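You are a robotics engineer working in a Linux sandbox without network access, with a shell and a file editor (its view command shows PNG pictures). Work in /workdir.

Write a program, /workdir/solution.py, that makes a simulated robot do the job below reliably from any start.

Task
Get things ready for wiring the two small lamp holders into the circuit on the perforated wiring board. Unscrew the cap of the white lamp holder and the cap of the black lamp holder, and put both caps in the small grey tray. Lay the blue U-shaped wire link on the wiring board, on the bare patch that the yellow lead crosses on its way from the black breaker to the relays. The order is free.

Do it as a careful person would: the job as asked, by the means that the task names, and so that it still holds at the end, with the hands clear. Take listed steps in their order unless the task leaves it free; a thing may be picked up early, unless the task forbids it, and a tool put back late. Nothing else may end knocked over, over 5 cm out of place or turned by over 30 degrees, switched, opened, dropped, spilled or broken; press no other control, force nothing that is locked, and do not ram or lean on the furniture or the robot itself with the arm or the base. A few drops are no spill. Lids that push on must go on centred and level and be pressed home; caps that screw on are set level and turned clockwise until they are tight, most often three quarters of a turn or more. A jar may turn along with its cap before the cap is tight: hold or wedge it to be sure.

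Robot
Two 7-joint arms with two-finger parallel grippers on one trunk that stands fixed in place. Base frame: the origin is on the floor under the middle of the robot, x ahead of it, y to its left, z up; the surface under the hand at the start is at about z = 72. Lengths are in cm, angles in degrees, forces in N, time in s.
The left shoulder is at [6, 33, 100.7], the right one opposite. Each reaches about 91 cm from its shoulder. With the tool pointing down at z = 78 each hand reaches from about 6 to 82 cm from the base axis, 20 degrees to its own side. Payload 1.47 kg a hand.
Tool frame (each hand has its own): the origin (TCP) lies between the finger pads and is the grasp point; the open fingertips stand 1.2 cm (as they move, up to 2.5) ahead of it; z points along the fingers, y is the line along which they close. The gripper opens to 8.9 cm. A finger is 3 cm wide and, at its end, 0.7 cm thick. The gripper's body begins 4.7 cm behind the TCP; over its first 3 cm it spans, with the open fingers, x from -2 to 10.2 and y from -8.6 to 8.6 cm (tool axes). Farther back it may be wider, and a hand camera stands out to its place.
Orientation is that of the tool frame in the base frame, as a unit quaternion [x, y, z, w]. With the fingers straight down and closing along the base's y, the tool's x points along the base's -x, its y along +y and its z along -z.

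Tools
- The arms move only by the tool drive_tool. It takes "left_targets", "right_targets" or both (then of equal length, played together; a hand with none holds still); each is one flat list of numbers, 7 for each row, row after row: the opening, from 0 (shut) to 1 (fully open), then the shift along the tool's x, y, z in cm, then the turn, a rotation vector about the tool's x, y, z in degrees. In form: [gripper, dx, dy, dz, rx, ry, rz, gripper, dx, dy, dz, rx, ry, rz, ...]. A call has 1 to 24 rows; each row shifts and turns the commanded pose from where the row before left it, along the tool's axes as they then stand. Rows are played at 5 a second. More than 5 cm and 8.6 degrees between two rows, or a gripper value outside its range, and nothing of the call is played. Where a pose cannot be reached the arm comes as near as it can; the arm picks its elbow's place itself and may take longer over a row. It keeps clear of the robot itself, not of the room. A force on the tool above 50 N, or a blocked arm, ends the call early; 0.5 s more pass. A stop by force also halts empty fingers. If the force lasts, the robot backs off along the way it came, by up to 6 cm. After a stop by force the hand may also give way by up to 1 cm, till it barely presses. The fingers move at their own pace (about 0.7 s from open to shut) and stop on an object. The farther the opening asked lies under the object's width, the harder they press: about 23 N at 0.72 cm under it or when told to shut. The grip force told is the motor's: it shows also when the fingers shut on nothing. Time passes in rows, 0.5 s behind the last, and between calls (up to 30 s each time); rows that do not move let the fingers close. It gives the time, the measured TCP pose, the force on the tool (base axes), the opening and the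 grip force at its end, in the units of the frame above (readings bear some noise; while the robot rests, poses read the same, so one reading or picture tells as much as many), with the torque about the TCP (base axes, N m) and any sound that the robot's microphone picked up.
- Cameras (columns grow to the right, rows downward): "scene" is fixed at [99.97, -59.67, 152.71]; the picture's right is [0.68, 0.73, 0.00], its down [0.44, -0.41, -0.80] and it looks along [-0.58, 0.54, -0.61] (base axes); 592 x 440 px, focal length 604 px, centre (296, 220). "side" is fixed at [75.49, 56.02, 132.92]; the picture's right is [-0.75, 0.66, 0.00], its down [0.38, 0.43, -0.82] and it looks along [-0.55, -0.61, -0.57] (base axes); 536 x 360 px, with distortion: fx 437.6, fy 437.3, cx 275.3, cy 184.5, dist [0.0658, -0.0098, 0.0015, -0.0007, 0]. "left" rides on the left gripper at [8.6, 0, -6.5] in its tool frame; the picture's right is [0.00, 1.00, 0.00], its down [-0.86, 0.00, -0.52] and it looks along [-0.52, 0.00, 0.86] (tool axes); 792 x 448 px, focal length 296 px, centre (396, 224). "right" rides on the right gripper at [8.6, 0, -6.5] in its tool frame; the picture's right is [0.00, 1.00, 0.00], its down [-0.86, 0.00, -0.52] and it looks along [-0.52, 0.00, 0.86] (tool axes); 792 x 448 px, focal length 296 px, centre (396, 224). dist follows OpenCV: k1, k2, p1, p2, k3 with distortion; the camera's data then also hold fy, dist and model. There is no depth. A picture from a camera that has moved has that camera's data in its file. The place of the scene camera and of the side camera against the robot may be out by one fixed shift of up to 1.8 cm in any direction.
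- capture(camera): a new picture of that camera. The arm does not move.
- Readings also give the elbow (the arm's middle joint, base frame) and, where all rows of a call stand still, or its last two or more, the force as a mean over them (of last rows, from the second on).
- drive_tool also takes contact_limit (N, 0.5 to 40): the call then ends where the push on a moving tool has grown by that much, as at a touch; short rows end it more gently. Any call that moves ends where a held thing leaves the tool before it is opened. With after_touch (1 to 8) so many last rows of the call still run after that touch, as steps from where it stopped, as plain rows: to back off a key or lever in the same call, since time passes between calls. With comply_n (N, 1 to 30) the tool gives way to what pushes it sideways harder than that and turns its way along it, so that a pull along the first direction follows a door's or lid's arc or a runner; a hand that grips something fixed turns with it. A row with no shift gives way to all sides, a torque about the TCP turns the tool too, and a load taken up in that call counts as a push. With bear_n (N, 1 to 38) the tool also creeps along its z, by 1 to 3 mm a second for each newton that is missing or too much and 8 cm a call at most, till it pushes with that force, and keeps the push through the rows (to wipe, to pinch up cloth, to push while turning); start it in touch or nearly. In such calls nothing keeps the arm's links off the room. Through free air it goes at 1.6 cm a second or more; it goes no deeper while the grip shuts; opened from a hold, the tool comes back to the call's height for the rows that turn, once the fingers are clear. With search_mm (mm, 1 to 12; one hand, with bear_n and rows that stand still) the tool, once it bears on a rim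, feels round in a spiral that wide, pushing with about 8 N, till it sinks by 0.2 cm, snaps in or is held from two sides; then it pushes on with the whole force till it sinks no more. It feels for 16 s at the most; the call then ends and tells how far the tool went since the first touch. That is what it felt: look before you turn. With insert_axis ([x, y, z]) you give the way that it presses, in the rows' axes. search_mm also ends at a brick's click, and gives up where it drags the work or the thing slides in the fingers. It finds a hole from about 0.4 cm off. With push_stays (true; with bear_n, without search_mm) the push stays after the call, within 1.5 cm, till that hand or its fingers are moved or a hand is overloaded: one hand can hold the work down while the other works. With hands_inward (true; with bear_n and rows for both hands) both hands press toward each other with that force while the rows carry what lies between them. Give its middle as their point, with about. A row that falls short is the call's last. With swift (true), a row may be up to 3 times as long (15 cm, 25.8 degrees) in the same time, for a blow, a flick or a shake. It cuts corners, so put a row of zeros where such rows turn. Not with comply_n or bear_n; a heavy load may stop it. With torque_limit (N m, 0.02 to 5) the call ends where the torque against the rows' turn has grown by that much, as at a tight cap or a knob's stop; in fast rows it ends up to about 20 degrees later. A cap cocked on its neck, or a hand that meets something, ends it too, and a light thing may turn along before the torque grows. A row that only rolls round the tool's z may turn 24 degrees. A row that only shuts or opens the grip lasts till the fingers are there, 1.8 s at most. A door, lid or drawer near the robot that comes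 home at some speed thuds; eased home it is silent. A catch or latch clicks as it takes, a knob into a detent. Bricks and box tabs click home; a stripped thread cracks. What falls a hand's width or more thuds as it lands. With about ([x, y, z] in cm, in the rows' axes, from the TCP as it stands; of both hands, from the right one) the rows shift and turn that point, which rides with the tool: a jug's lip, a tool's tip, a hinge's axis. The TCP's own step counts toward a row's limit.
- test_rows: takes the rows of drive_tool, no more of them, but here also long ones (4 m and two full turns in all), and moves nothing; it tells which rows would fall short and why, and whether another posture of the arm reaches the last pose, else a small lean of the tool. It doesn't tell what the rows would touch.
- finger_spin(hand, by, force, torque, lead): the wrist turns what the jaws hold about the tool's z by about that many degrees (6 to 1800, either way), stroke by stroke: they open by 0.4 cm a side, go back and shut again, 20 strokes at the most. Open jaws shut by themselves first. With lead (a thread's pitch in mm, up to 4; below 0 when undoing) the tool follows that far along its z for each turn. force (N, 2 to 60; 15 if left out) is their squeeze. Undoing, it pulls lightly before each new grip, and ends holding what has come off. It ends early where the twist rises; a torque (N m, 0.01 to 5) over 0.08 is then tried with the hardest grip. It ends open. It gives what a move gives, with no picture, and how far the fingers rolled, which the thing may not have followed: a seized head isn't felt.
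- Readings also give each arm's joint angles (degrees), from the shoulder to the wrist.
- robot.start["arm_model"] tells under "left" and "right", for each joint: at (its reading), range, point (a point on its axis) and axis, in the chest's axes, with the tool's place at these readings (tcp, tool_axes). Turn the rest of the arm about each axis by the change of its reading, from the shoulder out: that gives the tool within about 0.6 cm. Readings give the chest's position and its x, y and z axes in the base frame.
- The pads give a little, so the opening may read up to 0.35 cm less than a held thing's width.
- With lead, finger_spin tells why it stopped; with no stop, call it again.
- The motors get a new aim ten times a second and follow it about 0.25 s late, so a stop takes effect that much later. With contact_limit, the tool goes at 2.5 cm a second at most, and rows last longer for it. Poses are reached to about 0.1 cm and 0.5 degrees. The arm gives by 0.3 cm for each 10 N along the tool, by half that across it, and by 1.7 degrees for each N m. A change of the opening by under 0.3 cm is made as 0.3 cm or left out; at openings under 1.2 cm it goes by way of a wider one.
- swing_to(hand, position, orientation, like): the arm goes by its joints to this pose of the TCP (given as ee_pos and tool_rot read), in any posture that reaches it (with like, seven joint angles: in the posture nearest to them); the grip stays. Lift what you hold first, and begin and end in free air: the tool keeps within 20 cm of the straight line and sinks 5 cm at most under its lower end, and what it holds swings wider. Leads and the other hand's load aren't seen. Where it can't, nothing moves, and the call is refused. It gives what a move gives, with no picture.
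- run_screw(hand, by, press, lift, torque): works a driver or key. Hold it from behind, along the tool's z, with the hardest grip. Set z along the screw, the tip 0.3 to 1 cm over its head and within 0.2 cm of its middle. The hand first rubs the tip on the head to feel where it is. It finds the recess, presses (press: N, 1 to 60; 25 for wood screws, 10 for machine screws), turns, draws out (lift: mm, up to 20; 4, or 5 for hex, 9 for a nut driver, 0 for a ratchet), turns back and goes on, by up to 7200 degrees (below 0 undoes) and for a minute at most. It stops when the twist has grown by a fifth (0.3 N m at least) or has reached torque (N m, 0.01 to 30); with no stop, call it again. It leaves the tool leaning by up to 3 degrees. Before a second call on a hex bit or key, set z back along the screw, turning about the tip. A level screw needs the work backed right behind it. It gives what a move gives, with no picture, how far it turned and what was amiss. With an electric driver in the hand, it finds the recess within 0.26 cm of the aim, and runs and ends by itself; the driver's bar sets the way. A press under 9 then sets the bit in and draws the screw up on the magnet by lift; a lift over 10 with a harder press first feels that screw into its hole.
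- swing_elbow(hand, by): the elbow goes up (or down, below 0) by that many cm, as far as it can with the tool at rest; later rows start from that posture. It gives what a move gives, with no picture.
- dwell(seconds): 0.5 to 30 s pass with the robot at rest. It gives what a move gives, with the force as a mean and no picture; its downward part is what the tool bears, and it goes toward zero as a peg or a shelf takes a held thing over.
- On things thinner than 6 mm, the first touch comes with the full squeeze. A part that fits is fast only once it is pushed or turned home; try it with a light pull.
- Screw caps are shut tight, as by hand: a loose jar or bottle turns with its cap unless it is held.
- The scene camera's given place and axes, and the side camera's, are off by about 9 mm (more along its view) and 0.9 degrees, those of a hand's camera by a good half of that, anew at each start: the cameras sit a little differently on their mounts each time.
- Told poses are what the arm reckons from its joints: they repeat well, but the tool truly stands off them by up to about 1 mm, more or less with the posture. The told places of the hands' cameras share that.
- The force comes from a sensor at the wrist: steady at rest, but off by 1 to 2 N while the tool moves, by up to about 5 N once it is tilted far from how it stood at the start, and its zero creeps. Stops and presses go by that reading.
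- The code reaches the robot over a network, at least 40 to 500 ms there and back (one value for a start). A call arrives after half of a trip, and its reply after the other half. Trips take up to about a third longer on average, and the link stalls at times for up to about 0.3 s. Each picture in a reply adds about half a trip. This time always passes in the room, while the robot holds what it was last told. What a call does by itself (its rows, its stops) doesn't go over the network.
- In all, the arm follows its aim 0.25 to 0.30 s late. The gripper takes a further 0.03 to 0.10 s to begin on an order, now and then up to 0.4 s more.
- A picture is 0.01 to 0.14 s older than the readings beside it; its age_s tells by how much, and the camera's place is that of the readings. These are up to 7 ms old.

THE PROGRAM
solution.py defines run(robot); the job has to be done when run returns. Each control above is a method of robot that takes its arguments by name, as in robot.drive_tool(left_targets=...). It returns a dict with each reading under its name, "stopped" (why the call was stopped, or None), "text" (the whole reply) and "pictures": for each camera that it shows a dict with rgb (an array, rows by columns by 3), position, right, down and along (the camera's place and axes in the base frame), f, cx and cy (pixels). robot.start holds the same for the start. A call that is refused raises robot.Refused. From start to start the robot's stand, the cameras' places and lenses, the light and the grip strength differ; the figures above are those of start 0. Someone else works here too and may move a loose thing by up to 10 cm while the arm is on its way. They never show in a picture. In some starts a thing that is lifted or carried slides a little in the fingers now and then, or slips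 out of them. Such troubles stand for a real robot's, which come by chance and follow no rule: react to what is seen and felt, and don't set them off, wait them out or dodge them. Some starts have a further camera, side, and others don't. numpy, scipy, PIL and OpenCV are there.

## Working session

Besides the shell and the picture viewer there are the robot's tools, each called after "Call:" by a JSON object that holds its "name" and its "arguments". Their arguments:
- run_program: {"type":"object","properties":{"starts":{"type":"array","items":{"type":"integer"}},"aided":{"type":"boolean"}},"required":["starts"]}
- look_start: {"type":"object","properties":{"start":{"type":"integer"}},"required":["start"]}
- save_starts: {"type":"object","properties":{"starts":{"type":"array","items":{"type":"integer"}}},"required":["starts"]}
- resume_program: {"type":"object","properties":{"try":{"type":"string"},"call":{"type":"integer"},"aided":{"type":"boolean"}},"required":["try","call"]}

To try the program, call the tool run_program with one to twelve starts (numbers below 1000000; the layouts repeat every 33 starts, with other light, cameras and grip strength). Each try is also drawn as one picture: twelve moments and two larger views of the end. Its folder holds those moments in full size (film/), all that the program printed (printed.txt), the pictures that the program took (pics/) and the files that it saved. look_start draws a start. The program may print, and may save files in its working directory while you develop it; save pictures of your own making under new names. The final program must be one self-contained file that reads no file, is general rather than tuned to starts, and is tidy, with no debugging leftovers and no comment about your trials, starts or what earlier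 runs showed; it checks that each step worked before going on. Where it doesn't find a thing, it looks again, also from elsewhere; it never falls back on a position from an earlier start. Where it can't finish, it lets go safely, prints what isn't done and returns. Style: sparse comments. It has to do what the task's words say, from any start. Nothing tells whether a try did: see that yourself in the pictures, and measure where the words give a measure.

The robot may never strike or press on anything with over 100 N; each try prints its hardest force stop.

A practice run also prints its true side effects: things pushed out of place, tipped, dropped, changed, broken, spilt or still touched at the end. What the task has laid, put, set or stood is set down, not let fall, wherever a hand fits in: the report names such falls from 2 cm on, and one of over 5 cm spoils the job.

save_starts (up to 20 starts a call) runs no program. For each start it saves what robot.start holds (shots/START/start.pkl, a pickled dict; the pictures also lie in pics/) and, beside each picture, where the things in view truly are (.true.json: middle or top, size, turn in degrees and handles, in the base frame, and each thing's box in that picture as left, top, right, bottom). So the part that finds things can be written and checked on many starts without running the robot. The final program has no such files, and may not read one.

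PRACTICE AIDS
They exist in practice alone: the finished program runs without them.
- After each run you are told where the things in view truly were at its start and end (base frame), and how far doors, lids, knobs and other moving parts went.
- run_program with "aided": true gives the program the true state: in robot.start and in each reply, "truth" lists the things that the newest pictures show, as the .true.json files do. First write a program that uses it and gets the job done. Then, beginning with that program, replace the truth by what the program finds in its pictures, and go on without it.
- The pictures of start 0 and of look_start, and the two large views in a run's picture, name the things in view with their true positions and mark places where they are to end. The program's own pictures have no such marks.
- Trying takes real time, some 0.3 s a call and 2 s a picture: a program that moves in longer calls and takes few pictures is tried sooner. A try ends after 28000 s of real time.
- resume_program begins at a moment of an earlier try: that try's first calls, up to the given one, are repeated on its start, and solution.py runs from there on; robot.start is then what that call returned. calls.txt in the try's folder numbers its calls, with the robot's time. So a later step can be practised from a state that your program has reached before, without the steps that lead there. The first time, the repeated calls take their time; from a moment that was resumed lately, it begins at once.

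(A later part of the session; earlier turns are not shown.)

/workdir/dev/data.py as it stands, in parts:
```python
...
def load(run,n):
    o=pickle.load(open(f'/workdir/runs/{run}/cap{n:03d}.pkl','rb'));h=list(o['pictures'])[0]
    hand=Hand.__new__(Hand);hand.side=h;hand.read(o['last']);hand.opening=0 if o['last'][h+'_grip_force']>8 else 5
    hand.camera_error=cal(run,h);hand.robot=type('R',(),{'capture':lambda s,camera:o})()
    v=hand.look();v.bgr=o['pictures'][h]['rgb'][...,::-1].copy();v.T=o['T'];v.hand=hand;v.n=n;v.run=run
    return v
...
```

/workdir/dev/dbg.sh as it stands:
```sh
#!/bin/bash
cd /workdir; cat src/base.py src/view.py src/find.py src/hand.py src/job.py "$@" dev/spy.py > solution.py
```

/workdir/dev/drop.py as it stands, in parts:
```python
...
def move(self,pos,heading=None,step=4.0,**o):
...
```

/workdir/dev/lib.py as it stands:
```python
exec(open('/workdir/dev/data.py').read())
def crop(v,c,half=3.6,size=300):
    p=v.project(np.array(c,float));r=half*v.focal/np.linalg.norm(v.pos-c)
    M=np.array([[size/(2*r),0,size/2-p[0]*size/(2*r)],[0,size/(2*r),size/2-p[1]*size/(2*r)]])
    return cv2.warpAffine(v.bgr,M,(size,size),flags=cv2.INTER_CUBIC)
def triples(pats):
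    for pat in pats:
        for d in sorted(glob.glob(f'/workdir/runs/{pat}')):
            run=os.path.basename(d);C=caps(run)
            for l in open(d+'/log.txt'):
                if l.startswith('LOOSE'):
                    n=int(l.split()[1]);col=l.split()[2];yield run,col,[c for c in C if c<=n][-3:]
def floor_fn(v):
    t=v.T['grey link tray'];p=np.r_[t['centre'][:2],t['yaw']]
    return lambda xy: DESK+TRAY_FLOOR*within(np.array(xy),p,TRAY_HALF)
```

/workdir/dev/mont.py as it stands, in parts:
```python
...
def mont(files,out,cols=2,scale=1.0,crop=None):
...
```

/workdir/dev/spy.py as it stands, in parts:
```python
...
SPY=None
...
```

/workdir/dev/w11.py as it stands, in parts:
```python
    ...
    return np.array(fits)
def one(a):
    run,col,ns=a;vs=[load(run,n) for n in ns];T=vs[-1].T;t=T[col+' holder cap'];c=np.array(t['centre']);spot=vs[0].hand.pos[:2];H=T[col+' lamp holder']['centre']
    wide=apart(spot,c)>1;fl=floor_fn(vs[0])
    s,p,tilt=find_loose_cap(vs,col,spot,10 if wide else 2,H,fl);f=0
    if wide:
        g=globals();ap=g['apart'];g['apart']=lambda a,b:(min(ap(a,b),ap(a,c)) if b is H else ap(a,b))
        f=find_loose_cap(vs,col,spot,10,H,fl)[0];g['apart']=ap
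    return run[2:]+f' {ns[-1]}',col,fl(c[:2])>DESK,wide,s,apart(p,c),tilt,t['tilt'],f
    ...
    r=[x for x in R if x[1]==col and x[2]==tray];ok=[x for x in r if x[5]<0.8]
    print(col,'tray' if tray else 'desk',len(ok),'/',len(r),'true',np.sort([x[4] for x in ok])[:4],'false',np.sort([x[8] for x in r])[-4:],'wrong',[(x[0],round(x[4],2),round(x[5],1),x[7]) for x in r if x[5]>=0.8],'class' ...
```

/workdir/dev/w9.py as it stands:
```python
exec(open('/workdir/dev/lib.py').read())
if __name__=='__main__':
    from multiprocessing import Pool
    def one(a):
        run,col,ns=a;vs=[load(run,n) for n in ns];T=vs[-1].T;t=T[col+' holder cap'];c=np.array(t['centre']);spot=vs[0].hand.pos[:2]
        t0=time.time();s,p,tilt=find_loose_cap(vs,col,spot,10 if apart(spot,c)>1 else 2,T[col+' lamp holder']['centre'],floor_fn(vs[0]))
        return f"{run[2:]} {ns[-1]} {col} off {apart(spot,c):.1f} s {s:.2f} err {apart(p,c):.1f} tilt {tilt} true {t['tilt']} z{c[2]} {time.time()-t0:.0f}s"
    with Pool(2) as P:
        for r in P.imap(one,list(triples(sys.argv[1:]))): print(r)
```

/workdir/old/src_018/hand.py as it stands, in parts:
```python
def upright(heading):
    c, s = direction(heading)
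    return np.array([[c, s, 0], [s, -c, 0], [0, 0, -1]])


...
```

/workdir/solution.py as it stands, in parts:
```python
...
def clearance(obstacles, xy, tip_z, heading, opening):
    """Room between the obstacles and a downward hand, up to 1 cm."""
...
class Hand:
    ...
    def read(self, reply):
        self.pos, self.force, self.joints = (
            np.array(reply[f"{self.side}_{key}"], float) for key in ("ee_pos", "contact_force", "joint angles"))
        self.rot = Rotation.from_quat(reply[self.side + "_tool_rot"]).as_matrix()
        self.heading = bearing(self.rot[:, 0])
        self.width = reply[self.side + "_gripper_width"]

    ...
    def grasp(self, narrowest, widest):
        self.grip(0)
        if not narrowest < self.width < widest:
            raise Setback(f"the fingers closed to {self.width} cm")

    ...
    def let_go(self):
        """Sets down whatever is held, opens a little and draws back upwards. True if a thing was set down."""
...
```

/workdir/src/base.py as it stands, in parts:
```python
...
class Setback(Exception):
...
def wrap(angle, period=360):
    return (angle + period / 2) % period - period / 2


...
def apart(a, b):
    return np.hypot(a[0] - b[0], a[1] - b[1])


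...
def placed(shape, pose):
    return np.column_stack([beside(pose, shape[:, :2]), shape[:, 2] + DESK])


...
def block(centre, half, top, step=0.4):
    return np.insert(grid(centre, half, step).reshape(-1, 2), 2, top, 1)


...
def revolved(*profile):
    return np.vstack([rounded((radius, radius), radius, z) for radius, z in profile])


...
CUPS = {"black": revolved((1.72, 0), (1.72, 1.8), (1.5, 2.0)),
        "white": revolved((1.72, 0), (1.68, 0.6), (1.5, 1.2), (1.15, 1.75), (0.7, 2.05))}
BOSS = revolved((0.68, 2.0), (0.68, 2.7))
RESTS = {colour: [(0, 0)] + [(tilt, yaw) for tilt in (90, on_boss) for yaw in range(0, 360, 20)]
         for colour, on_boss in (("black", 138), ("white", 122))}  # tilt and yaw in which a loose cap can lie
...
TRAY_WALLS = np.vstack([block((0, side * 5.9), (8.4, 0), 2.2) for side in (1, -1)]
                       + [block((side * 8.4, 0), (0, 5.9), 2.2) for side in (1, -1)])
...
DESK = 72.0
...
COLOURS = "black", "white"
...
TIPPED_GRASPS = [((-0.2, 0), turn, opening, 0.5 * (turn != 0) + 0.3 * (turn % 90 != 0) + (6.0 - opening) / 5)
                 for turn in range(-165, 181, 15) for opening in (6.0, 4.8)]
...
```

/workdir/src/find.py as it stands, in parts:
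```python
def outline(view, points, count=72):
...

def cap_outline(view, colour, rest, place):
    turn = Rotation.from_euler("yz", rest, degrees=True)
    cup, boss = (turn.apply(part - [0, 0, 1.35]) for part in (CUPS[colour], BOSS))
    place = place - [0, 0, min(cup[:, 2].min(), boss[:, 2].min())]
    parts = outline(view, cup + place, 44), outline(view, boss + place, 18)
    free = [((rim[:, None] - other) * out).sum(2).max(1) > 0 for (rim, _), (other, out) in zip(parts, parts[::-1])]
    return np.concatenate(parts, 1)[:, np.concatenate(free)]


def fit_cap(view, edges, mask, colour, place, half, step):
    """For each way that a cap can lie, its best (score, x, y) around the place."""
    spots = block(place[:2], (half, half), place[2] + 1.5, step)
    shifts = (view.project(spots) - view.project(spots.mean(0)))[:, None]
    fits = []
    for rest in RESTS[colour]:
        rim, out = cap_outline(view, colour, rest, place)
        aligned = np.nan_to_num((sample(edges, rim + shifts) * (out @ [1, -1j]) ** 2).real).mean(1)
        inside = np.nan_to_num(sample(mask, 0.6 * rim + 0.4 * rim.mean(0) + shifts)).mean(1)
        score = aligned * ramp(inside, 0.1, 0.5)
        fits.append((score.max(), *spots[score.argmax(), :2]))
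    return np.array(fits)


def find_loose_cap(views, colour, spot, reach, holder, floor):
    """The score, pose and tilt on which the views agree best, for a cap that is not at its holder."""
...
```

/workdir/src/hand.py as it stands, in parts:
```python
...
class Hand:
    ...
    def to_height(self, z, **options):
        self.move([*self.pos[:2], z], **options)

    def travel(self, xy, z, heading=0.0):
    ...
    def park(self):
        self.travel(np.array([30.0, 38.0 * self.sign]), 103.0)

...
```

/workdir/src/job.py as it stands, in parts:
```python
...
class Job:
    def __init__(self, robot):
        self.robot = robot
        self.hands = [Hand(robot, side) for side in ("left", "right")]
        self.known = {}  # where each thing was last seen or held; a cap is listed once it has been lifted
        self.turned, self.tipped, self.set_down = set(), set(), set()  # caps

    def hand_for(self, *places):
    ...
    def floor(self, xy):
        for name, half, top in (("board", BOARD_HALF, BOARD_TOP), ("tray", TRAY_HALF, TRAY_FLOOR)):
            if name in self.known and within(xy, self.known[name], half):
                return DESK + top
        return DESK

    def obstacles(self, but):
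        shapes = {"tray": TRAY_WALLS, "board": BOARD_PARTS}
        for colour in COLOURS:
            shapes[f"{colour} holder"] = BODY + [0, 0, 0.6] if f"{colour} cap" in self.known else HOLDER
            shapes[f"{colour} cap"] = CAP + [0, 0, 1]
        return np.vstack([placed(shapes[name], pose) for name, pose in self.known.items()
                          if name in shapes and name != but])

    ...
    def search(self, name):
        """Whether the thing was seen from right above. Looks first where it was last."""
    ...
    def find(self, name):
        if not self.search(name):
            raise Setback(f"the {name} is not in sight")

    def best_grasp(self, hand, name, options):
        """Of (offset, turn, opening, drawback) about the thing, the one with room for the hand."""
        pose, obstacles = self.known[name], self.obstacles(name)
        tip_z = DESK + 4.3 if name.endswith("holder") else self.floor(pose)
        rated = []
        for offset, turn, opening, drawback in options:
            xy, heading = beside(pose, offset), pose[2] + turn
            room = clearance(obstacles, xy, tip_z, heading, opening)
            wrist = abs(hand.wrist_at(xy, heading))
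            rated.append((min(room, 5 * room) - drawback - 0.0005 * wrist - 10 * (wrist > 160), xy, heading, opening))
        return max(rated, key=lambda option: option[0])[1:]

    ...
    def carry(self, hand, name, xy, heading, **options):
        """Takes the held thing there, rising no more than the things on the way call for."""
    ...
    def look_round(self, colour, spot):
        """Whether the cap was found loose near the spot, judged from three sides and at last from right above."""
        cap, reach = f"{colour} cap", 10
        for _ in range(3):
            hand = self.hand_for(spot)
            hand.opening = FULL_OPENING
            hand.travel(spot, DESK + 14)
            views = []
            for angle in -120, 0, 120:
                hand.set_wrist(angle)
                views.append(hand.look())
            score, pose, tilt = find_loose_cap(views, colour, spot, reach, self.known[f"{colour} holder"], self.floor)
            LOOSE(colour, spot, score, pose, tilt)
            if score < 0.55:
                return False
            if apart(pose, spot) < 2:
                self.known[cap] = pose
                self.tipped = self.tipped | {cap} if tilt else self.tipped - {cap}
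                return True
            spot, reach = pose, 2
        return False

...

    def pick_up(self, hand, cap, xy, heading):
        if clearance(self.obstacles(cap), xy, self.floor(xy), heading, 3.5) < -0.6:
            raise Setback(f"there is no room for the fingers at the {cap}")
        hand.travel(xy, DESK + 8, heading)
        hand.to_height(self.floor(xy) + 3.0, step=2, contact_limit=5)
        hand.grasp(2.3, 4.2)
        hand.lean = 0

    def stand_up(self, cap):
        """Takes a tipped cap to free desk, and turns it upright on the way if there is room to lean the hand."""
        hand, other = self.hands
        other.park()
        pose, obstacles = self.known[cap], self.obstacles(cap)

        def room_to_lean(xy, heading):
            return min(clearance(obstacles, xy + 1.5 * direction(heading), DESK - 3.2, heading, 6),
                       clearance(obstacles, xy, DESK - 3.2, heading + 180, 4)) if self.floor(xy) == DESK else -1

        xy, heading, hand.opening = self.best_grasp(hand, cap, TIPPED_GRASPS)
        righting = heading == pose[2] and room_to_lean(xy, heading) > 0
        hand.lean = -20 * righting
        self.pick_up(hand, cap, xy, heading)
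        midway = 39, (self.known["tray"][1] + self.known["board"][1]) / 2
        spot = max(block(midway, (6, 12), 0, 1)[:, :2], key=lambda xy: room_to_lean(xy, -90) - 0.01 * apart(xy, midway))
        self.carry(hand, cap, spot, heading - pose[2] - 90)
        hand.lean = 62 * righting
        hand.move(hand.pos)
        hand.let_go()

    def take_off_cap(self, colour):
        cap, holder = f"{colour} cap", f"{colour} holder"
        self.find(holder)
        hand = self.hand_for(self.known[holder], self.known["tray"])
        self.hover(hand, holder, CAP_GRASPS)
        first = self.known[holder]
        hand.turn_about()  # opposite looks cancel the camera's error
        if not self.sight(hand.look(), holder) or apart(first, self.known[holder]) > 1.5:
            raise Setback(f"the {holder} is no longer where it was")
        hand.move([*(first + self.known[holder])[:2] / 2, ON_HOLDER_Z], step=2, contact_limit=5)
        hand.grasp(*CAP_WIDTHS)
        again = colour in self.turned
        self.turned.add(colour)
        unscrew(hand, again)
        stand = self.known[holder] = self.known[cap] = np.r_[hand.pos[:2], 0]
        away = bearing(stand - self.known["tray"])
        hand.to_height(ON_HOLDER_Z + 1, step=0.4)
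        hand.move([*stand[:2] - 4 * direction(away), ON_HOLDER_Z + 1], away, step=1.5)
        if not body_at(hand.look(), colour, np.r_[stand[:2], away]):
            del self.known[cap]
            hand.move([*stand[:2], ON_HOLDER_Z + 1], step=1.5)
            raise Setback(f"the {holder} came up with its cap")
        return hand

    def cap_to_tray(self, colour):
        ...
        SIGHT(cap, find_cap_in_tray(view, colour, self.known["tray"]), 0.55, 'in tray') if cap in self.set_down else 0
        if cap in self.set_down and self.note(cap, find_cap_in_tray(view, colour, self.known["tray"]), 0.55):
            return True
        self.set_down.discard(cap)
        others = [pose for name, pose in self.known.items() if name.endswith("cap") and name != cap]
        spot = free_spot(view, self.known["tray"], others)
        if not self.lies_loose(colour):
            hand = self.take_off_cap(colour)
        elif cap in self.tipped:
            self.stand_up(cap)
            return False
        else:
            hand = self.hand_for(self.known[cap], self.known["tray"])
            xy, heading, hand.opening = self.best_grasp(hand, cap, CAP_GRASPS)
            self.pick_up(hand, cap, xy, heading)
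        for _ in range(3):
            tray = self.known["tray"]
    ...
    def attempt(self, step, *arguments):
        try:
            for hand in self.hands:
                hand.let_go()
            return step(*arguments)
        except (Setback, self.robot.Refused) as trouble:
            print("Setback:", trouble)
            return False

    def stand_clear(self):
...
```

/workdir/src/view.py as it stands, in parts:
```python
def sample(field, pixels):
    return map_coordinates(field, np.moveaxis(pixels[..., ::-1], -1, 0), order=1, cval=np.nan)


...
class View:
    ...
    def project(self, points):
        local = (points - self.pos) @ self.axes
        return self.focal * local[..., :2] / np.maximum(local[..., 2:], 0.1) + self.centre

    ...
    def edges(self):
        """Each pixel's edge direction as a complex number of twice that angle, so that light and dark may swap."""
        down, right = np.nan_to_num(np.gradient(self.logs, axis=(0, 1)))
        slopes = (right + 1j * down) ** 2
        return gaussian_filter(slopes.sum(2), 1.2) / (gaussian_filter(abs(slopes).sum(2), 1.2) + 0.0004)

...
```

```bash
cd /workdir && cat > dev/ev.py <<'E'
import sys,re
run,col,lo,hi=sys.argv[1],sys.argv[2],int(sys.argv[3]),int(sys.argv[4])
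n=0;pw=9
for l in open(f'/workdir/runs/{run}/log.txt'):
    m=re.search(r'\d+',l.replace('MOVED call',''))
    if l.startswith(('   ','LOOSE','DROPPED','STOP','MOVED')): n=int(m[0])
    if l.startswith('   '):
        w=float(l.split(' w ')[1].split()[0]);z=float(l.split(']')[0].split(',')[-1]);p=l.split('[')[1].split(']')[0]
        if lo<=n<=hi and z<77 and ((pw>4.3)!=(w>4.3) or abs(w-pw)>0.7): print(' ',n,'grip' if w<pw else 'open',p,'hd',l.split('hd')[1].split()[0],'w',w,'j7',l.split('j7')[1].split()[0])
        pw=w
    if not lo<=n<=hi: continue
    if l.startswith('LOOSE') and col in l: print(re.sub(r'spot \[.*?\] ','',l.strip()).replace(col,''))
    if l.startswith('STOP'): print(l.strip()[:70])
    if l.startswith('DROPPED'): print('DROP',n,l.split()[2],l.split("'centre':")[1].split(']')[0],'t',l.split("'tilt':")[1].split(',')[0])
E
echo S2; python3 dev/ev.py 021_start2 black 130 330; echo S5; python3 dev/ev.py 021_start5 white 330 620 | head -32
```

```text
S2
DROP 130 black  [40.5, 4.8, 73.5 t  139
LOOSE 149  s 0.74 pose [ 40.5   4.8 280. ] tilt 138 | true [40.5, 4.8, 73.5] t139
LOOSE 159  s 0.80 pose [ 40.4   4.8 280. ] tilt 138 | true [40.5, 4.8, 73.5] t139
  165 grip 40.32, 5.03, 74.92 hd -95 w 3.64 j7 -61.2
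STOP 169 stopped in row 19 (left hand): the force on the tool changed 
  170 open 34.06, -1.96, 74.91 hd -105 w 4.56 j7 -57.1
LOOSE 189  s 0.80 pose [ 34.2  -2.  280. ] tilt 138 | true [34.1, -2.1, 73.4] t138
  196 grip 34.16, -1.81, 75.07 hd -80 w 3.56 j7 -21.8
STOP 200 stopped in row 22 (left hand): the force on the tool changed 
  201 open 33.98, -1.95, 74.46 hd -90 w 4.6 j7 -171.8
LOOSE 220  s 0.89 pose [34.2 -7.   0. ] tilt 0 | true [34.2, -6.9, 73.3] t180
LOOSE 230  s 0.88 pose [34.2 -6.8  0. ] tilt 0 | true [34.2, -6.9, 73.3] t180
  237 grip 34.17, -6.91, 75.01 hd 0 w 3.36 j7 19.5
STOP 243 stopped in row 18 (left hand): the force on the tool changed 
  244 open 40.76, 12.04, 75.42 hd -1 w 4.32 j7 -6.2
S5
DROP 386 white  [41.1, 16.8, 73.7 t  0
LOOSE 409  s 0.79 pose [41.2 16.9  0. ] tilt 0 | true [41.1, 16.8, 73.7] t0
  415 grip 41.19, 16.84, 75.48 hd -90 w 3.39 j7 -13.6
DROP 422 white  [32.0, 13.9, 73.7 t  180
LOOSE 440  s 0.89 pose [31.8 14.1  0. ] tilt 0 | true [32.0, 13.9, 73.7] t180
LOOSE 450  s 0.90 pose [32.1 14.   0. ] tilt 0 | true [32.0, 13.9, 73.7] t180
  456 grip 32.11, 14.05, 75.37 hd 0 w 3.44 j7 87.6
STOP 462 stopped in row 24 (left hand): the force on the tool changed 
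  463 open 33.66, 11.97, 75.5 hd 0 w 4.4 j7 87.4
LOOSE 481  s 0.89 pose [33.6 12.   0. ] tilt 0 | true [33.5, 12.0, 73.7] t180
  487 grip 33.67, 11.97, 75.42 hd 0 w 3.44 j7 87.4
STOP 493 stopped in row 24 (left hand): the force on the tool changed 
  494 open 35.46, 12.23, 75.43 hd 0 w 4.4 j7 85.0
LOOSE 511  s 0.88 pose [35.4 12.2  0. ] tilt 0 | true [35.3, 12.2, 73.7] t180
  517 grip 35.33, 12.21, 75.43 hd 0 w 3.44 j7 85.6
STOP 523 stopped in row 24 (left hand): the force on the tool changed 
  524 open 35.05, 14.0, 75.42 hd 0 w 4.4 j7 83.5
LOOSE 542  s 0.90 pose [35.2 14.   0. ] tilt 0 | true [35.0, 14.0, 73.7] t180
  548 grip 35.12, 14.0, 75.44 hd 0 w 3.44 j7 83.7
STOP 554 stopped in row 24 (left hand): the force on the tool changed 
  555 open 35.48, 11.94, 75.45 hd 0 w 4.4 j7 85.4
LOOSE 573  s 0.89 pose [35.4 12.   0. ] tilt 0 | true [35.3, 11.9, 73.7] t180
  579 grip 35.46, 11.96, 75.44 hd 0 w 3.44 j7 85.2
STOP 585 stopped in row 24 (left hand): the force on the tool changed 
  586 open 34.87, 13.95, 75.43 hd 0 w 4.4 j7 84.0
LOOSE 604  s 0.88 pose [34.8 14.   0. ] tilt 0 | true [34.8, 13.9, 73.7] t180
  610 grip 34.84, 14.0, 75.37 hd 0 w 3.44 j7 84.2
STOP 616 stopped in row 24 (left hand): the force on the tool changed 
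  617 open 35.38, 11.95, 75.38 hd 0 w 4.31 j7 85.2
```

```bash
cd /workdir && echo S4; python3 dev/ev.py 021_start4 white 300 480 | head -24; echo S8; python3 dev/ev.py 021_start8 white 330 480 | head -12;  python3 dev/ev.py 021_start8 white 600 820 | tail -14
```

```text
S4
  324 grip 34.21, -6.12, 75.05 hd -100 w 3.52 j7 -5.9
STOP 328 stopped in row 20 (left hand): the arm was blocked (hand on s
  329 open 34.04, -6.32, 75.92 hd -93 w 4.56 j7 29.9
STOP 362 stopped in row 5 (left hand): the arm was blocked; the comman
STOP 364 stopped in row 2 (left hand): the arm was blocked; the comman
STOP 366 stopped in row 2 (left hand): the arm was blocked (forearm on
  391 grip 33.62, -8.76, 75.05 hd -100 w 3.48 j7 -6.1
STOP 395 stopped in row 19 (left hand): the force on the tool changed 
  396 open 33.97, -5.96, 75.06 hd -90 w 4.45 j7 2.0
STOP 415 stopped in row 7 (left hand): the arm was blocked (forearm on
STOP 434 stopped in row 9 (left hand): the arm was blocked (forearm on
STOP 453 stopped in row 9 (left hand): the arm was blocked (forearm on
S8
DROP 392 white  [39.0, 16.4, 73.7 t  0
LOOSE 411  s 0.73 pose [39.  16.6  0. ] tilt 0 | true [39.0, 16.4, 73.7] t0
STOP 416 stopped in row 3 (left hand): the force on the tool changed b
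LOOSE 434  s 0.76 pose [39.  16.5  0. ] tilt 0 | true [38.9, 16.4, 73.7] t0
STOP 439 stopped in row 3 (left hand): the force on the tool changed b
LOOSE 457  s 0.74 pose [39.  16.6  0. ] tilt 0 | true [38.9, 16.4, 73.7] t0
STOP 462 stopped in row 3 (left hand): the force on the tool changed b
LOOSE 480  s 0.73 pose [38.9 16.5  0. ] tilt 0 | true [38.9, 16.3, 73.7] t0
DROP 660 white  [34.2, 14.3, 73.7 t  122
LOOSE 679  s 0.76 pose [34.2 14.4 40. ] tilt 122 | true [34.2, 14.3, 73.7] t122
LOOSE 689  s 0.72 pose [34.1 14.4 40. ] tilt 122 | true [34.2, 14.3, 73.7] t122
  695 grip 33.99, 14.32, 75.43 hd 40 w 3.51 j7 76.2
STOP 699 stopped in row 19 (left hand): the force on the tool changed 
  700 open 34.06, -2.06, 75.07 hd -90 w 4.56 j7 -22.6
LOOSE 719  s 0.76 pose [ 34.   -2.4 260. ] tilt 122 | true [34.0, -2.2, 73.3] t122
  726 grip 34.06, -2.14, 75.03 hd -100 w 3.51 j7 -18.5
STOP 730 stopped in row 22 (left hand): the force on the tool changed 
  731 open 33.96, -2.05, 74.47 hd -90 w 4.56 j7 -84.0
LOOSE 772  s 0.97 pose [33.7 -3.4  0. ] tilt 0 | true [33.7, -3.3, 73.3] t0
  779 grip 33.77, -3.4, 74.95 hd 0 w 3.39 j7 37.0
STOP 785 stopped in row 23 (left hand): the force on the tool changed 
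  786 open 32.67, 11.99, 75.65 hd 0 w 4.35 j7 31.1
```

```bash
cd /workdir && grep -E "^ +41[3-6] " runs/021_start8/log.txt | cut -c1-200; grep -E "^END.*cap" runs/021_start8/log.txt;  grep -E "^ +32[5-9] " runs/021_start4/log.txt | cut -c1-110; for s in 2 4 5; do python3 dev/ev.py 019_start$s white 330 800 | grep open | awk '{printf "%s/%s ",$4,$NF}'; echo; done; python3 - <<'E'
import pickle
d=pickle.load(open('/workdir/shots/4/start.pkl','rb'));print([j['range'] for j in d['arm_model']['left']['joints']] if 'joints' in d['arm_model']['left'] else d['arm_model']['left'])
E
cat > dev/probe.py <<'E'

def run(robot):
    job=Job(robot);L,R=job.hands;R.park();L.opening=3.5
    def st(): return f"j {np.round(L.joints).astype(int)} el {np.round(SPY.last['left_elbow']).astype(int)}"
    for y in (-7,3):
        for hd in (-90,-110,-135,180):
            try:
                L.park();L.travel((34,y),82,hd);a=st();out=[]
                for lean in (45,55,65):
                    L.lean=lean;L.move((34,y,82));out.append(f"  {lean}: {st()} err {np.linalg.norm(L.pos-(34,y,82)):.1f}")
                L.to_height(88);L.lean=0;L.to_height(88)
                print(y,hd,a,*out,'  back '+st(),sep='\n')
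            except Setback as e: print(y,hd,e);L.lean=0
E
dev/dbg.sh dev/probe.py
```

```text
   413 left [39.95, 18.1, 87.96] hd 99 w 6.48 F [-0.2, 0.7, -0.5] Tz 0.04 j7 116.9
   414 left [39.0, 16.64, 87.98] hd -75 w 6.48 F [-0.1, 0.7, 0.0] Tz 0.03 j7 -50.5
   415 left [39.04, 16.59, 79.99] hd -75 w 6.48 F [0.0, 1.0, -0.2] Tz 0.03 j7 -48.7 wc [39.0, 16.4, 73.7] y117.0 t0
   416 left [39.05, 16.59, 76.1] hd -75 w 6.51 F [-0.5, 0.7, 1.7] Tz 0.03 j7 -45.9 wc [38.9, 16.4, 73.7] y117.0 t0
END black holder cap [40.4, 13.0, 73.7] 170.0 0
END white holder cap [32.6, 11.9, 73.9] 108.0 6
   325 left [34.14, -6.1, 78.43] hd -100 w 3.52 F [-0.1, -0.3, 0.0] Tz 0.0 j7 -9.4 bc [34.1, -6.8, 77.0] y-5.0
   326 left [34.01, -5.93, 78.38] hd -90 w 3.52 F [0.3, -0.3, 0.1] Tz 0.0 j7 0.2 bc [34.1, -6.6, 76.9] y6.0 t1
   327 left [34.09, -5.96, 78.28] hd -90 w 3.52 F [0.3, -0.4, 0.1] Tz -0.04 j7 33.0 bc [34.1, -7.6, 78.2] y0.0
   328 left [34.07, -6.27, 75.89] hd -93 w 3.52 F [0.5, -0.2, 0.0] Tz -0.07 j7 29.9 bc [34.1, -7.9, 75.8] y-1.
   329 left [34.04, -6.32, 75.92] hd -93 w 4.56 F [0.4, -0.3, 0.3] Tz -0.06 j7 29.9 bc [33.6, -9.0, 73.6] y-11
-0.98,/-94.5 -1.01,/-158.2 -5.0,/-76.5 -7.0,/-154.0 -7.0,/-153.1 -7.05,/-153.3 -10.39,/-38.6 -1.02,/127.1 11.87,/18.3 
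-6.03,/134.9 -6.97,/-159.7 -10.01,/-64.5 -10.97,/-149.0 -11.01,/-148.6 -11.04,/-149.2 -11.04,/-148.2 -11.0,/-148.6 -10.96,/-148.5 -11.0,/-149.4 -10.96,/-148.6 -11.0,/-149.4 
-1.11,/-118.2 -2.01,/-114.5 -5.98,/-152.3 -7.09,/-153.5 -6.99,/-152.6 -7.05,/-153.0 -6.96,/-153.1 -7.0,/-153.8 -6.96,/-152.9 -6.98,/-153.6 
{'at': [60.27, -18.81, -20.62, 113.79, -6.54, 83.94, -138.64], 'range': [[-175.0, 175.0], [-116.0, 118.0], [-175.0, 175.0], [-3.0, 181.0], [-175.0, 175.0], [-95.0, 178.0], [-175.0, 175.0]], 'point': [[6.0, 33.0, 0.0], [6.0, 33.0, 0.0], [1.31, 41.2, 27.74], [5.23, 38.08, 29.32], [31.99, 15.7, 33.36], [31.99, 15.7, 33.36], [37.69, 10.68, 23.66]], 'axis': [[0.0, 0.0, -1.0], [0.8683, 0.496, 0.0], [0.1599, -0.28, -0.9466], [0.6474, 0.7537, -0.1135], [-0.7464, 0.657, 0.1057], [0.6607, 0.7506, -0.0003], [0.0003, 0.0001, 1.0]], 'slides': [False, False, False, False, False, False, False], 'tcp': [37.68, 10.68, 8.68], 'tool_axes': [[-1.0, -0.0001, 0.0003], [-0.0001, 1.0, -0.0001], [-0.0003, -0.0001, -1.0]]}
```

Call:
{"name": "run_program", "arguments": {"starts": [4], "aided": true}}

```text
start 4: the program ran to its end; ended at 180 s after 76 calls; force stops 0; side effects: none; picture: runs/022_start4/film.png
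truly, at the start (base frame, cm): blue wire link middle [32.3, -2.0, 72.1], turned 0.0 degrees; free corner of the practice board top [46.5, -25.0, 73.6], turned -90.0 degrees; white lamp holder middle [40.0, 20.0, 73.7], turned -90.0 degrees; black lamp holder middle [45.0, -5.0, 73.7], turned -90.0 degrees; first relay dial cover middle [49.3, -30.3, 81.4], turned to -0.0 degrees (shut 0.0, open 110.0); first relay current dial middle [49.5, -30.3, 81.1], turned to 0.0 degrees (shut 0.0, open 126.0); first relay test button middle [49.5, -31.7, 81.4], slid to -0.0 (shut 0.0, open 0.2); first relay reset button middle [48.9, -32.9, 81.2], slid to -0.0 (shut 0.0, open 0.2); feed lead relay end middle [47.0, -30.0, 79.6], turned -3.0 degrees; second relay dial cover middle [49.1, -35.0, 81.4], turned to -0.0 degrees (shut 0.0, open 110.0); second relay current dial middle [49.2, -35.1, 81.1], turned to 63.0 degrees (shut 0.0, open 126.0); second relay test button middle [49.3, -36.4, 81.4], slid to -0.0 (shut 0.0, open 0.2); yellow feed lead middle [42.0, -23.6, 77.0]; second relay reset button middle [48.7, -37.6, 81.2], slid to -0.0 (shut 0.0, open 0.2); first relay first lower screw middle [45.9, -29.9, 76.2], turned to 0.0 degrees (shut 0.0, open 540.0); breaker lever middle [38.1, -24.4, 76.9], turned to -22.0 degrees (shut -22.0, open 22.0)
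truly, at the end (base frame, cm): blue wire link middle [32.3, -2.0, 72.1], turned 0.0 degrees; free corner of the practice board top [46.5, -25.0, 73.6], turned -90.0 degrees; white lamp holder middle [40.0, 20.0, 73.7], turned -90.0 degrees; black lamp holder middle [45.0, -5.0, 73.7], turned -90.0 degrees; wide white wire link middle [33.4, 4.8, 72.5], turned 79.0 degrees; wide grey wire link middle [38.6, 4.8, 72.5], turned 102.0 degrees; grey link tray middle [38.0, 8.0, 73.1], turned 0.0 degrees; narrow red wire link middle [32.9, 10.5, 72.5], turned 10.0 degrees; narrow black wire link middle [38.0, 10.2, 72.5], turned 33.0 degrees; black holder cap middle [45.0, -5.0, 76.8], turned -90.0 degrees; wide orange wire link middle [43.9, 4.9, 72.5], turned 125.0 degrees; narrow yellow wire link middle [43.1, 10.1, 72.5], turned 56.0 degrees; white holder cap middle [40.0, 20.0, 76.8], turned -90.0 degrees; charging cable plug middle [50.8, 11.2, 72.3], turned -78.0 degrees; feed lead breaker end middle [37.2, -21.0, 74.5], turned -89.0 degrees; second relay reset button middle [48.7, -37.6, 81.2], slid to -0.0 (shut 0.0, open 0.2)
truly, parts that move: first relay dial cover turns from 0 (shut) to 110 (open) degrees: -0 at the start, -0 to -0 on the way, -0 at the end; first relay current dial turns from 0 (shut) to 126 (open) degrees: 0 at the start, 0 to 0 on the way, 0 at the end; first relay test button slides from 0 (shut) to 2 (open) mm: -0 at the start, -0 to -0 on the way, -0 at the end; first relay reset button slides from 0 (shut) to 2 (open) mm: -0 at the start, -0 to -0 on the way, -0 at the end; second relay dial cover turns from 0 (shut) to 110 (open) degrees: -0 at the start, -0 to -0 on the way, -0 at the end; second relay current dial turns from 0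 (shut) to 126 (open) degrees: 63 at the start, 63 to 63 on the way, 63 at the end; second relay test button slides from 0 (shut) to 2 (open) mm: -0 at the start, -0 to -0 on the way, -0 at the end; second relay reset button slides from 0 (shut) to 2 (open) mm: -0 at the start, -0 to -0 on the way, -0 at the end
 60  138  100   13 -141] el [ 19  30 127] err 0.1
  55: j [ -11   22   57  139  111   24 -157] el [ 20  31 127] err 0.1
  65: j [ -14   25   54  141  116   36 -169] el [ 22  33 126] err 0.1
  back j [  5  15  52 120 -15  51 -24] el [ 16  28 128]
-7
-110
j [ 12  22  45 123 -22  44 -39] el [ 19  26 127]
  45: j [-32  48  72 140  -4  12 -78] el [ 28  41 119] err 0.1
  55: j [-37  60  72 142  -6  10 -85] el [ 30  45 114] err 0.1
  65: j [-41  74  71 140  -7  12 -92] el [ 31  48 107] err 0.1
  back j [ -2  19  61 120 -20  53 -40] el [ 18  29 128]
-7
-135
j [  6  24  52 122 -27  45 -61] el [ 21  28 126]
  45: j [-26  52  69 124  -4  40 -95] el [ 30  39 117] err 0.1
  55: j [ -28   61   69  122   -2   43 -101] el [ 32  41 113] err 0.1
  65: j [ -30   69   69  119    0   47 -106] el [ 33  43 109] err 0.1
  back j [ -4  20  63 119 -23  54 -64] el [ 19  29 127]
-7
180
j [   6   24   51  123  -27   45 -106] el [ 20  27 126]
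  45: j [   3   55   52   90   -6   83 -125] el [ 32  27 115] err 0.1
  55: j [   5   62   51   81   -3   91 -126] el [ 33  27 112] err 0.1
  65: j [   8   70   51   70    1  101 -126] el [ 34  25 108] err 0.0
  back j [   0   18   58  120  -19   53 -111] el [ 17  28 128]
3
-90
j [-54 -18 101 139  28  41 -64] el [  4  22 128]
  45: j [ -27    0   63  152   93   35 -138] el [ 10  30 130] err 0.1
  55: j [ -30    6   60  153   99   42 -151] el [ 13  32 130] err 0.0
  65: j [ -34   16   57  153  100   47 -163] el [ 17  35 128] err 0.0
  back j [-42 -44  81 133  49  66 -80] el [ -5  16 122]
3
-110
j [-49 -35  95 137  48  51 -98] el [ -1  16 124]
  45: j [ -83  -17  110  143   79   62 -143] el [ 10  22 128] err 0.1
  55: j [ -95  -23  116  142   86   76 -151] el [ 12  20 127] err 0.1
  65: j [-105  -29  122  141   90   89 -157] el [ 15  18 125] err 0.1
  back j [-96   6 143 137  -4  47 -59] el [  9  32 130]
3
-135
j [-67  -8 115 140  12  37 -97] el [  8  26 129]
  45: j [-105  -24  129  129   62   76 -150] el [ 14  20 126] err 0.2
  55: j [-114  -29  134  126   66   87 -156] el [ 17  19 125] err 0.1
  65: j [-122  -35  137  122   70   97 -161] el [ 20  18 122] err 0.0
  back j [-88   6 135 137  -6  47 -84] el [ 10  32 130]
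3
180
j [ -35   24   82  139  -36   43 -107] el [ 19  36 127]
  45: j [ -20   55   65  106  -17   82 -124] el [ 31  37 116] err 0.1
  55: j [ -16   62   63   98  -13   91 -125] el [ 33  36 113] err 0.1
  65: j [ -13   68   60   90   -9   99 -126] el [ 34  35 109] err 0.1
  back j [ -52   22  101  136  -28   52 -112] el [ 16  38 128]
```

```bash
cd /workdir && grep -E "^SIGHT (39[0-9]|40[0-9]|41[0-9]|42[0-9]) .*tray" runs/021_start8/log.txt | cut -c1-100;  grep -E "^SIGHT.*black cap" runs/021_start8/log.txt | cut -c1-100; python3 - <<'E'
import pickle
for n in (411,):
    T=pickle.load(open(f'/workdir/runs/021_start8/cap{n:03d}.pkl','rb'))['T'];print({k:(T[k]['centre'],T[k]['yaw']) for k in ('grey link tray','black holder cap')})
E
python3 dev/ev.py 021_start4 white 500 800 | grep -v STOP | head -14
```

```text
SIGHT 398 | tray  | 1.0 0.34 0.8 | [0.26 0.1 ] [41.3 13.2  0.1]
SIGHT 402 | tray  | 1.0 0.58 0.8 | [0.09 0.13] [40.4 13.1 -0.2]
SIGHT 421 | tray  | 1.0 0.44 0.8 | [0.2 0.1] [40.  13.1  0.8]
SIGHT 425 | tray  | 1.0 0.57 0.8 | [0.03 0.16] [40.4 13.2 -0.1]
SIGHT 276 | black cap in tray | 0.91 0 0.55 | [0.44 0.24] 
SIGHT 625 | black cap in tray | 0.93 0 0.55 | [0.44 0.19] 
{'grey link tray': ([38.0, 13.0, 73.1], 0.0), 'black holder cap': ([39.8, 12.9, 73.7], 172.0)}
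DROP 575 white  [40.0, 16.6, 73.3 t  180
LOOSE 594  s 0.84 pose [40.  16.7  0. ] tilt 0 | true [40.0, 16.6, 73.3] t180
LOOSE 617  s 0.86 pose [40.  16.8  0. ] tilt 0 | true [40.0, 16.6, 73.3] t180
LOOSE 640  s 0.84 pose [40.  16.8  0. ] tilt 0 | true [40.0, 16.6, 73.3] t180
LOOSE 663  s 0.84 pose [40.  16.7  0. ] tilt 0 | true [40.0, 16.6, 73.3] t180
LOOSE 686  s 0.84 pose [40.  16.8  0. ] tilt 0 | true [40.0, 16.6, 73.3] t180
LOOSE 709  s 0.86 pose [40.1 16.7  0. ] tilt 0 | true [40.0, 16.6, 73.3] t180
  753 grip 33.97, -5.77, 75.05 hd -80 w 3.64 j7 -30.9
  758 open 34.06, -6.79, 74.46 hd -90 w 4.56 j7 -157.6
  784 grip 33.76, -7.84, 75.06 hd 0 w 3.48 j7 40.1
  791 open 32.88, 6.96, 75.79 hd 0 w 4.39 j7 33.7
```

```bash
cd /workdir && python3 - <<'E'
def sub(f,a,b):
    s=open(f).read(); assert s.count(a)==1,(f,a,s.count(a)); open(f,'w').write(s.replace(a,b))
sub('src/base.py','RESTS = {colour: [(0, 0)] +','RESTS = {colour: [(0, 0), (180, 180)] +')
s=open('src/job.py').read()
a=s.index('    def pick_up(');b=s.index('    def take_off_cap')
s=s[:a]+'''    def pick_up(self, hand, xy, heading):
        if clearance(placed(TRAY_WALLS, self.known["tray"]), xy, self.floor(xy), heading, 3.5) < -0.6:
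            raise Setback("the fingers would pinch the tray's wall")
        hand.travel(xy, DESK + 8, heading)
        hand.to_height(self.floor(xy) + 3.0, step=2, contact_limit=5)
        hand.grasp(2.3, 4.2)
        hand.lean = 0

    def stand_up(self, cap):
        """Lays a tipped cap on free desk with its boss towards the robot; one that lies so is turned upright."""
        hand, other = self.hands
        other.park()
        pose, obstacles = self.known[cap], self.obstacles(cap)
        lane = np.linspace((34, self.known["board"][1]), (34, self.known["tray"][1]), 80)
        spot = max(lane, key=lambda xy: clearance(obstacles, xy, DESK - 3.2, 0, 4) - 10 * (self.floor(xy) - DESK))
        xy, heading, hand.opening = self.best_grasp(hand, cap, TIPPED_GRASPS)
        righting = apart(pose, spot) < 3 and heading == pose[2] and abs(heading - 180) < 30
        hand.lean = -35 * righting
        self.pick_up(hand, xy, heading)
        self.carry(hand, cap, spot, heading - pose[2] + 180)
        if righting:
            hand.lean = 15 if self.tilt[cap] == 180 else 62  # from upside down it takes two goes
            hand.move(hand.pos)
        hand.let_go()

'''+s[b:]
open('src/job.py','w').write(s)
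sub('src/job.py','self.pick_up(hand, cap, xy, heading)','self.pick_up(hand, xy, heading)')
sub('src/job.py','''                self.known[cap] = pose
                self.tipped = self.tipped | {cap} if tilt else self.tipped - {cap}
''','''                self.known[cap], self.tilt[cap] = pose, tilt
''')
sub('src/job.py','elif cap in self.tipped:','elif self.tilt[cap]:')
sub('src/job.py','''        self.turned, self.tipped, self.set_down = set(), set(), set()  # caps
''','''        self.tilt, self.turned, self.set_down = {}, set(), set()
        self.failed_grasps = []
''')
sub('src/job.py','''            rated.append((min(room, 5 * room) - drawback''','''            drawback += sum(apart(xy, at) < 0.8 and abs(wrap(heading - way, 180)) < 10 for at, way in self.failed_grasps)
            rated.append((min(room, 5 * room) - drawback''')
sub('src/job.py','''            print("Setback:", trouble)
''','''            print("Setback:", trouble)
            self.failed_grasps += [(hand.pos, hand.heading) for hand in self.hands if hand.pos[2] < DESK + 6]
''')
sub('src/job.py','CAP + [0, 0, 1]','CAP * [0.9, 0.9, 1] + [0, 0, 1]')
E
export OMP_NUM_THREADS=1; timeout 560 python3 dev/w9.py '021_start[25]' | awk '{k=$3" "$11" true"$13" "($9<0.8?"ok":"OFF"); c[k]++; if(!(k in m)||$7<m[k])m[k]=$7} END{for(k in c)print k,c[k],m[k]}' | sort
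python3 dev/mkdrop.py "{2:dict(black=[2.0,9],white=[2,7]),4:dict(black=[7.3,7],white=[6,5]),5:dict(black=[8,6],white=[8,8]),8:dict(black=[3.3,5],white=[7,7])}" && dev/dbg.sh dev/drop.py && python3 -m py_compile solution.py && echo ok
```

```text
black 0 true0 ok 2 0.90
black 0 true180 ok 2 0.88
black 138 true138 ok 1 0.80
black 138 true139 ok 2 0.75
black 90 true90 ok 3 0.70
white 0 true0 ok 3 0.80
white 180 true180 ok 19 0.93
white 90 true90 ok 4 0.72
ok
```

```bash
cd /workdir && cat > dev/w10.py <<'E'
exec(open('/workdir/dev/lib.py').read())
ims=[]
for run,col,ns in triples(['021_start2','019_start[235]','020_start25']):
    if (run[2]+run[-1:],ns[-1]) in [('12',230),('92',163),('93',208),('95',168),('05',298)]:
        for n in ns:
            v=load(run,n);im=crop(v,v.T[col+' holder cap']['centre'],2.6,200);ims.append(np.uint8(255*(im/255)**0.5))
mont([ims[3*(k%5)+k//5] for k in range(15)],'viz/b.png',5,1.0)
E
python3 dev/w10.py
```

```text
(no output)
```

View /workdir/viz/b.png

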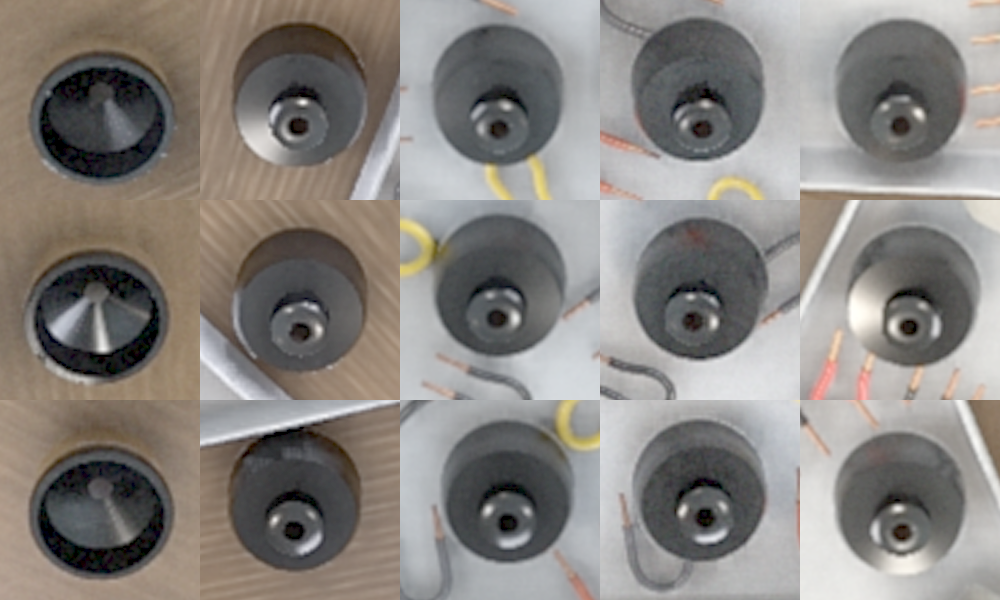

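```bash
cd /workdir && python3 - <<'E'
s=open('src/find.py').read()
a=s.index('def cap_outline');b=s.index('def fit_cap')
s=s[:a]+'''def cap_outline(view, colour, rest, place):
    """The edges that a cap shows: its silhouette, and the end that faces the camera."""
    turn = Rotation.from_euler("yz", rest, degrees=True)
    cup, boss, mouth = (turn.apply(part - [0, 0, 1.35]) for part in (CUPS[colour], BOSS, MOUTH))
    place = place - [0, 0, min(cup[:, 2].min(), boss[:, 2].min())]
    parts = outline(view, cup + place, 44), outline(view, boss + place, 18)
    free = [((rim[:, None] - other) * out).sum(2).max(1) > 0 for (rim, _), (other, out) in zip(parts, parts[::-1])]
    end = boss if boss.mean(0) @ (view.pos - place) > 0 else mouth
    return np.hstack([np.hstack(parts)[:, np.hstack(free)], outline(view, end + place, 18)])


'''+s[b:]
open('src/find.py','w').write(s)
s=open('src/base.py').read().replace("BOSS = revolved((0.68, 2.0), (0.68, 2.7))","BOSS, MOUTH = revolved((0.68, 2.0), (0.68, 2.7)), revolved((1.5, 0))");open('src/base.py','w').write(s)
s=open('dev/w11.py').read()
s="exec(open('/workdir/dev/lib.py').read())\n"+s[s.index('def one(a)'):]
s=s.replace("[-4:]\n","[-4:]+list(triples(['021_start2','021_start7']))+list(triples(['021_start5']))[:9]\n").replace("if (x[6]>0)!=(x[7]>20)","if abs(x[6]-x[7])>20")
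open('dev/w11.py','w').write(s)
E
export OMP_NUM_THREADS=1; timeout 570 python3 dev/w11.py
```

```text
black desk 19 / 19 true [0.56 0.58 0.63 0.65] false [0.   0.   0.   0.14] wrong [] class [('9_start3 180', 180, 0), ('9_start4 163', 180, 0), ('9_start4 174', 180, 0), ('1_start7 233', 180, 0), ('1_start7 264', 180, 0), ('1_start5 225', 180, 0), ('1_start5 255', 180, 0)]
black tray 13 / 13 true [0.62 0.62 0.68 0.68] false [0 0 0 0] wrong [] class [('0_start24 268', 138, 38), ('0_start24 277', 138, 38), ('0_start25 289', 180, 2), ('0_start25 298', 180, 2), ('9_start3 208', 180, 0), ('9_start5 158', 180, 6), ('9_start5 168', 180, 6)]
white desk 25 / 25 true [0.63 0.69 0.7  0.7 ] false [0.46 0.47 0.5  0.51] wrong [] class [('9_start3 352', 180, 0), ('9_start3 362', 180, 0), ('9_start2 642', 180, 0), ('9_start2 722', 180, 0), ('1_start2 485', 180, 0), ('1_start2 516', 180, 0), ('1_start7 485', 180, 0), ('1_start7 526', 180, 0)]
white tray 32 / 32 true [0.59 0.61 0.62 0.62] false [0.49 0.5  0.5  0.52] wrong [] class [('0_start25 128', 180, 46), ('0_start25 137', 180, 46), ('0_start26 121', 180, 7), ('0_start26 130', 180, 7), ('0_start27 129', 180, 6), ('0_start27 138', 180, 6), ('0_start27 156', 180, 6), ('0_start27 165', 180, 6), ('0_start27 264', 180, 6), ('0_start27 273', 180, 6), ('9_start2 692', 180, 35)]
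```

```bash
cd /workdir && python3 - <<'E'
s=open('src/find.py').read()
a=s.index('def cap_outline');b=s.index('def fit_cap')
s=s[:a]+'''def cap_outline(view, colour, rest, place):
    turn = Rotation.from_euler("yz", rest, degrees=True)
    cup, boss = (turn.apply(part - [0, 0, 1.35]) for part in (CUPS[colour], BOSS))
    place = place - [0, 0, min(cup[:, 2].min(), boss[:, 2].min())]
    parts = outline(view, cup + place, 44), outline(view, boss + place, 18)
    free = [((rim[:, None] - other) * out).sum(2).max(1) > 0 for (rim, _), (other, out) in zip(parts, parts[::-1])]
    return np.hstack(parts)[:, np.hstack(free)]


def alignment(edges, rim, out):
    return np.nan_to_num((sample(edges, rim) * (out @ [1, -1j]) ** 2).real).mean(-1)


def boss_on_top(view, edges, place):
    """How clearly the rings of a boss show where an upright cap would have them."""
    rim, out = np.hstack([outline(view, revolved((radius, 2.7)) + place, 16) for radius in (0.25, 0.45, 0.65)])
    shifts = view.project(block((0, 0), (0.3, 0.3), 2.7, 0.1) + place)
    return alignment(edges, rim + (shifts - shifts.mean(0))[:, None], out).max()


'''+s[b:]
s=s.replace('''        aligned = np.nan_to_num((sample(edges, rim + shifts) * (out @ [1, -1j]) ** 2).real).mean(1)
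''','').replace("score = aligned * ramp","score = alignment(edges, rim + shifts, out) * ramp")
open('src/find.py','w').write(s)
s=open('src/base.py').read().replace("BOSS, MOUTH = revolved((0.68, 2.0), (0.68, 2.7)), revolved((1.5, 0))","BOSS = revolved((0.68, 2.0), (0.68, 2.7))").replace("[(0, 0), (180, 180)] +","[(0, 0)] +");open('src/base.py','w').write(s)
E
cat > dev/w13.py <<'E'
exec(open('/workdir/dev/lib.py').read())
def one(a):
    run,col,ns=a;T=pickle.load(open(f'runs/{run}/cap{ns[-1]:03d}.pkl','rb'))['T'];t=T[col+' holder cap']
    if 50<t['tilt']<170: return
    vs=[load(run,n) for n in ns];c=np.array(t['centre']);spot=vs[0].hand.pos[:2];fl=floor_fn(vs[0])
    if apart(spot,c)>2: return
    s,p,tilt=find_loose_cap(vs,col,c,0,T[col+' lamp holder']['centre'],fl)
    return col,180 if t['tilt']>170 else 0 if t['tilt']<20 else 40,tilt,s,np.mean([boss_on_top(v,v.edges(),np.r_[p[:2],fl(p[:2])]) for v in vs])
from multiprocessing import Pool
with Pool(2) as P: R=[r for r in P.map(one,list(triples(['019_*','020_*','021_*'])),1) if r]
for col in COLOURS:
    for t in (0,40,180):
        r=[x for x in R if x[:2]==(col,t)];print(col,t,len(r),{x[2] for x in r},'score min',round(min([x[3] for x in r],default=0),2),np.sort([x[4] for x in r])[[0,len(r)//2,-1]] if r else '')
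E
export OMP_NUM_THREADS=1; timeout 570 python3 dev/w13.py
```

```text
black 0 15 {0} score min 0.86 [0.58 0.63 0.68]
black 40 1 {138} score min 0.8 [0.16 0.16 0.16]
black 180 1 {0} score min 0.88 [0.31 0.31 0.31]
white 0 27 {0} score min 0.73 [0.67 0.75 0.79]
white 40 2 {0} score min 0.75 [0.11 0.13 0.13]
white 180 28 {0} score min 0.78 [0.2  0.26 0.31]
```

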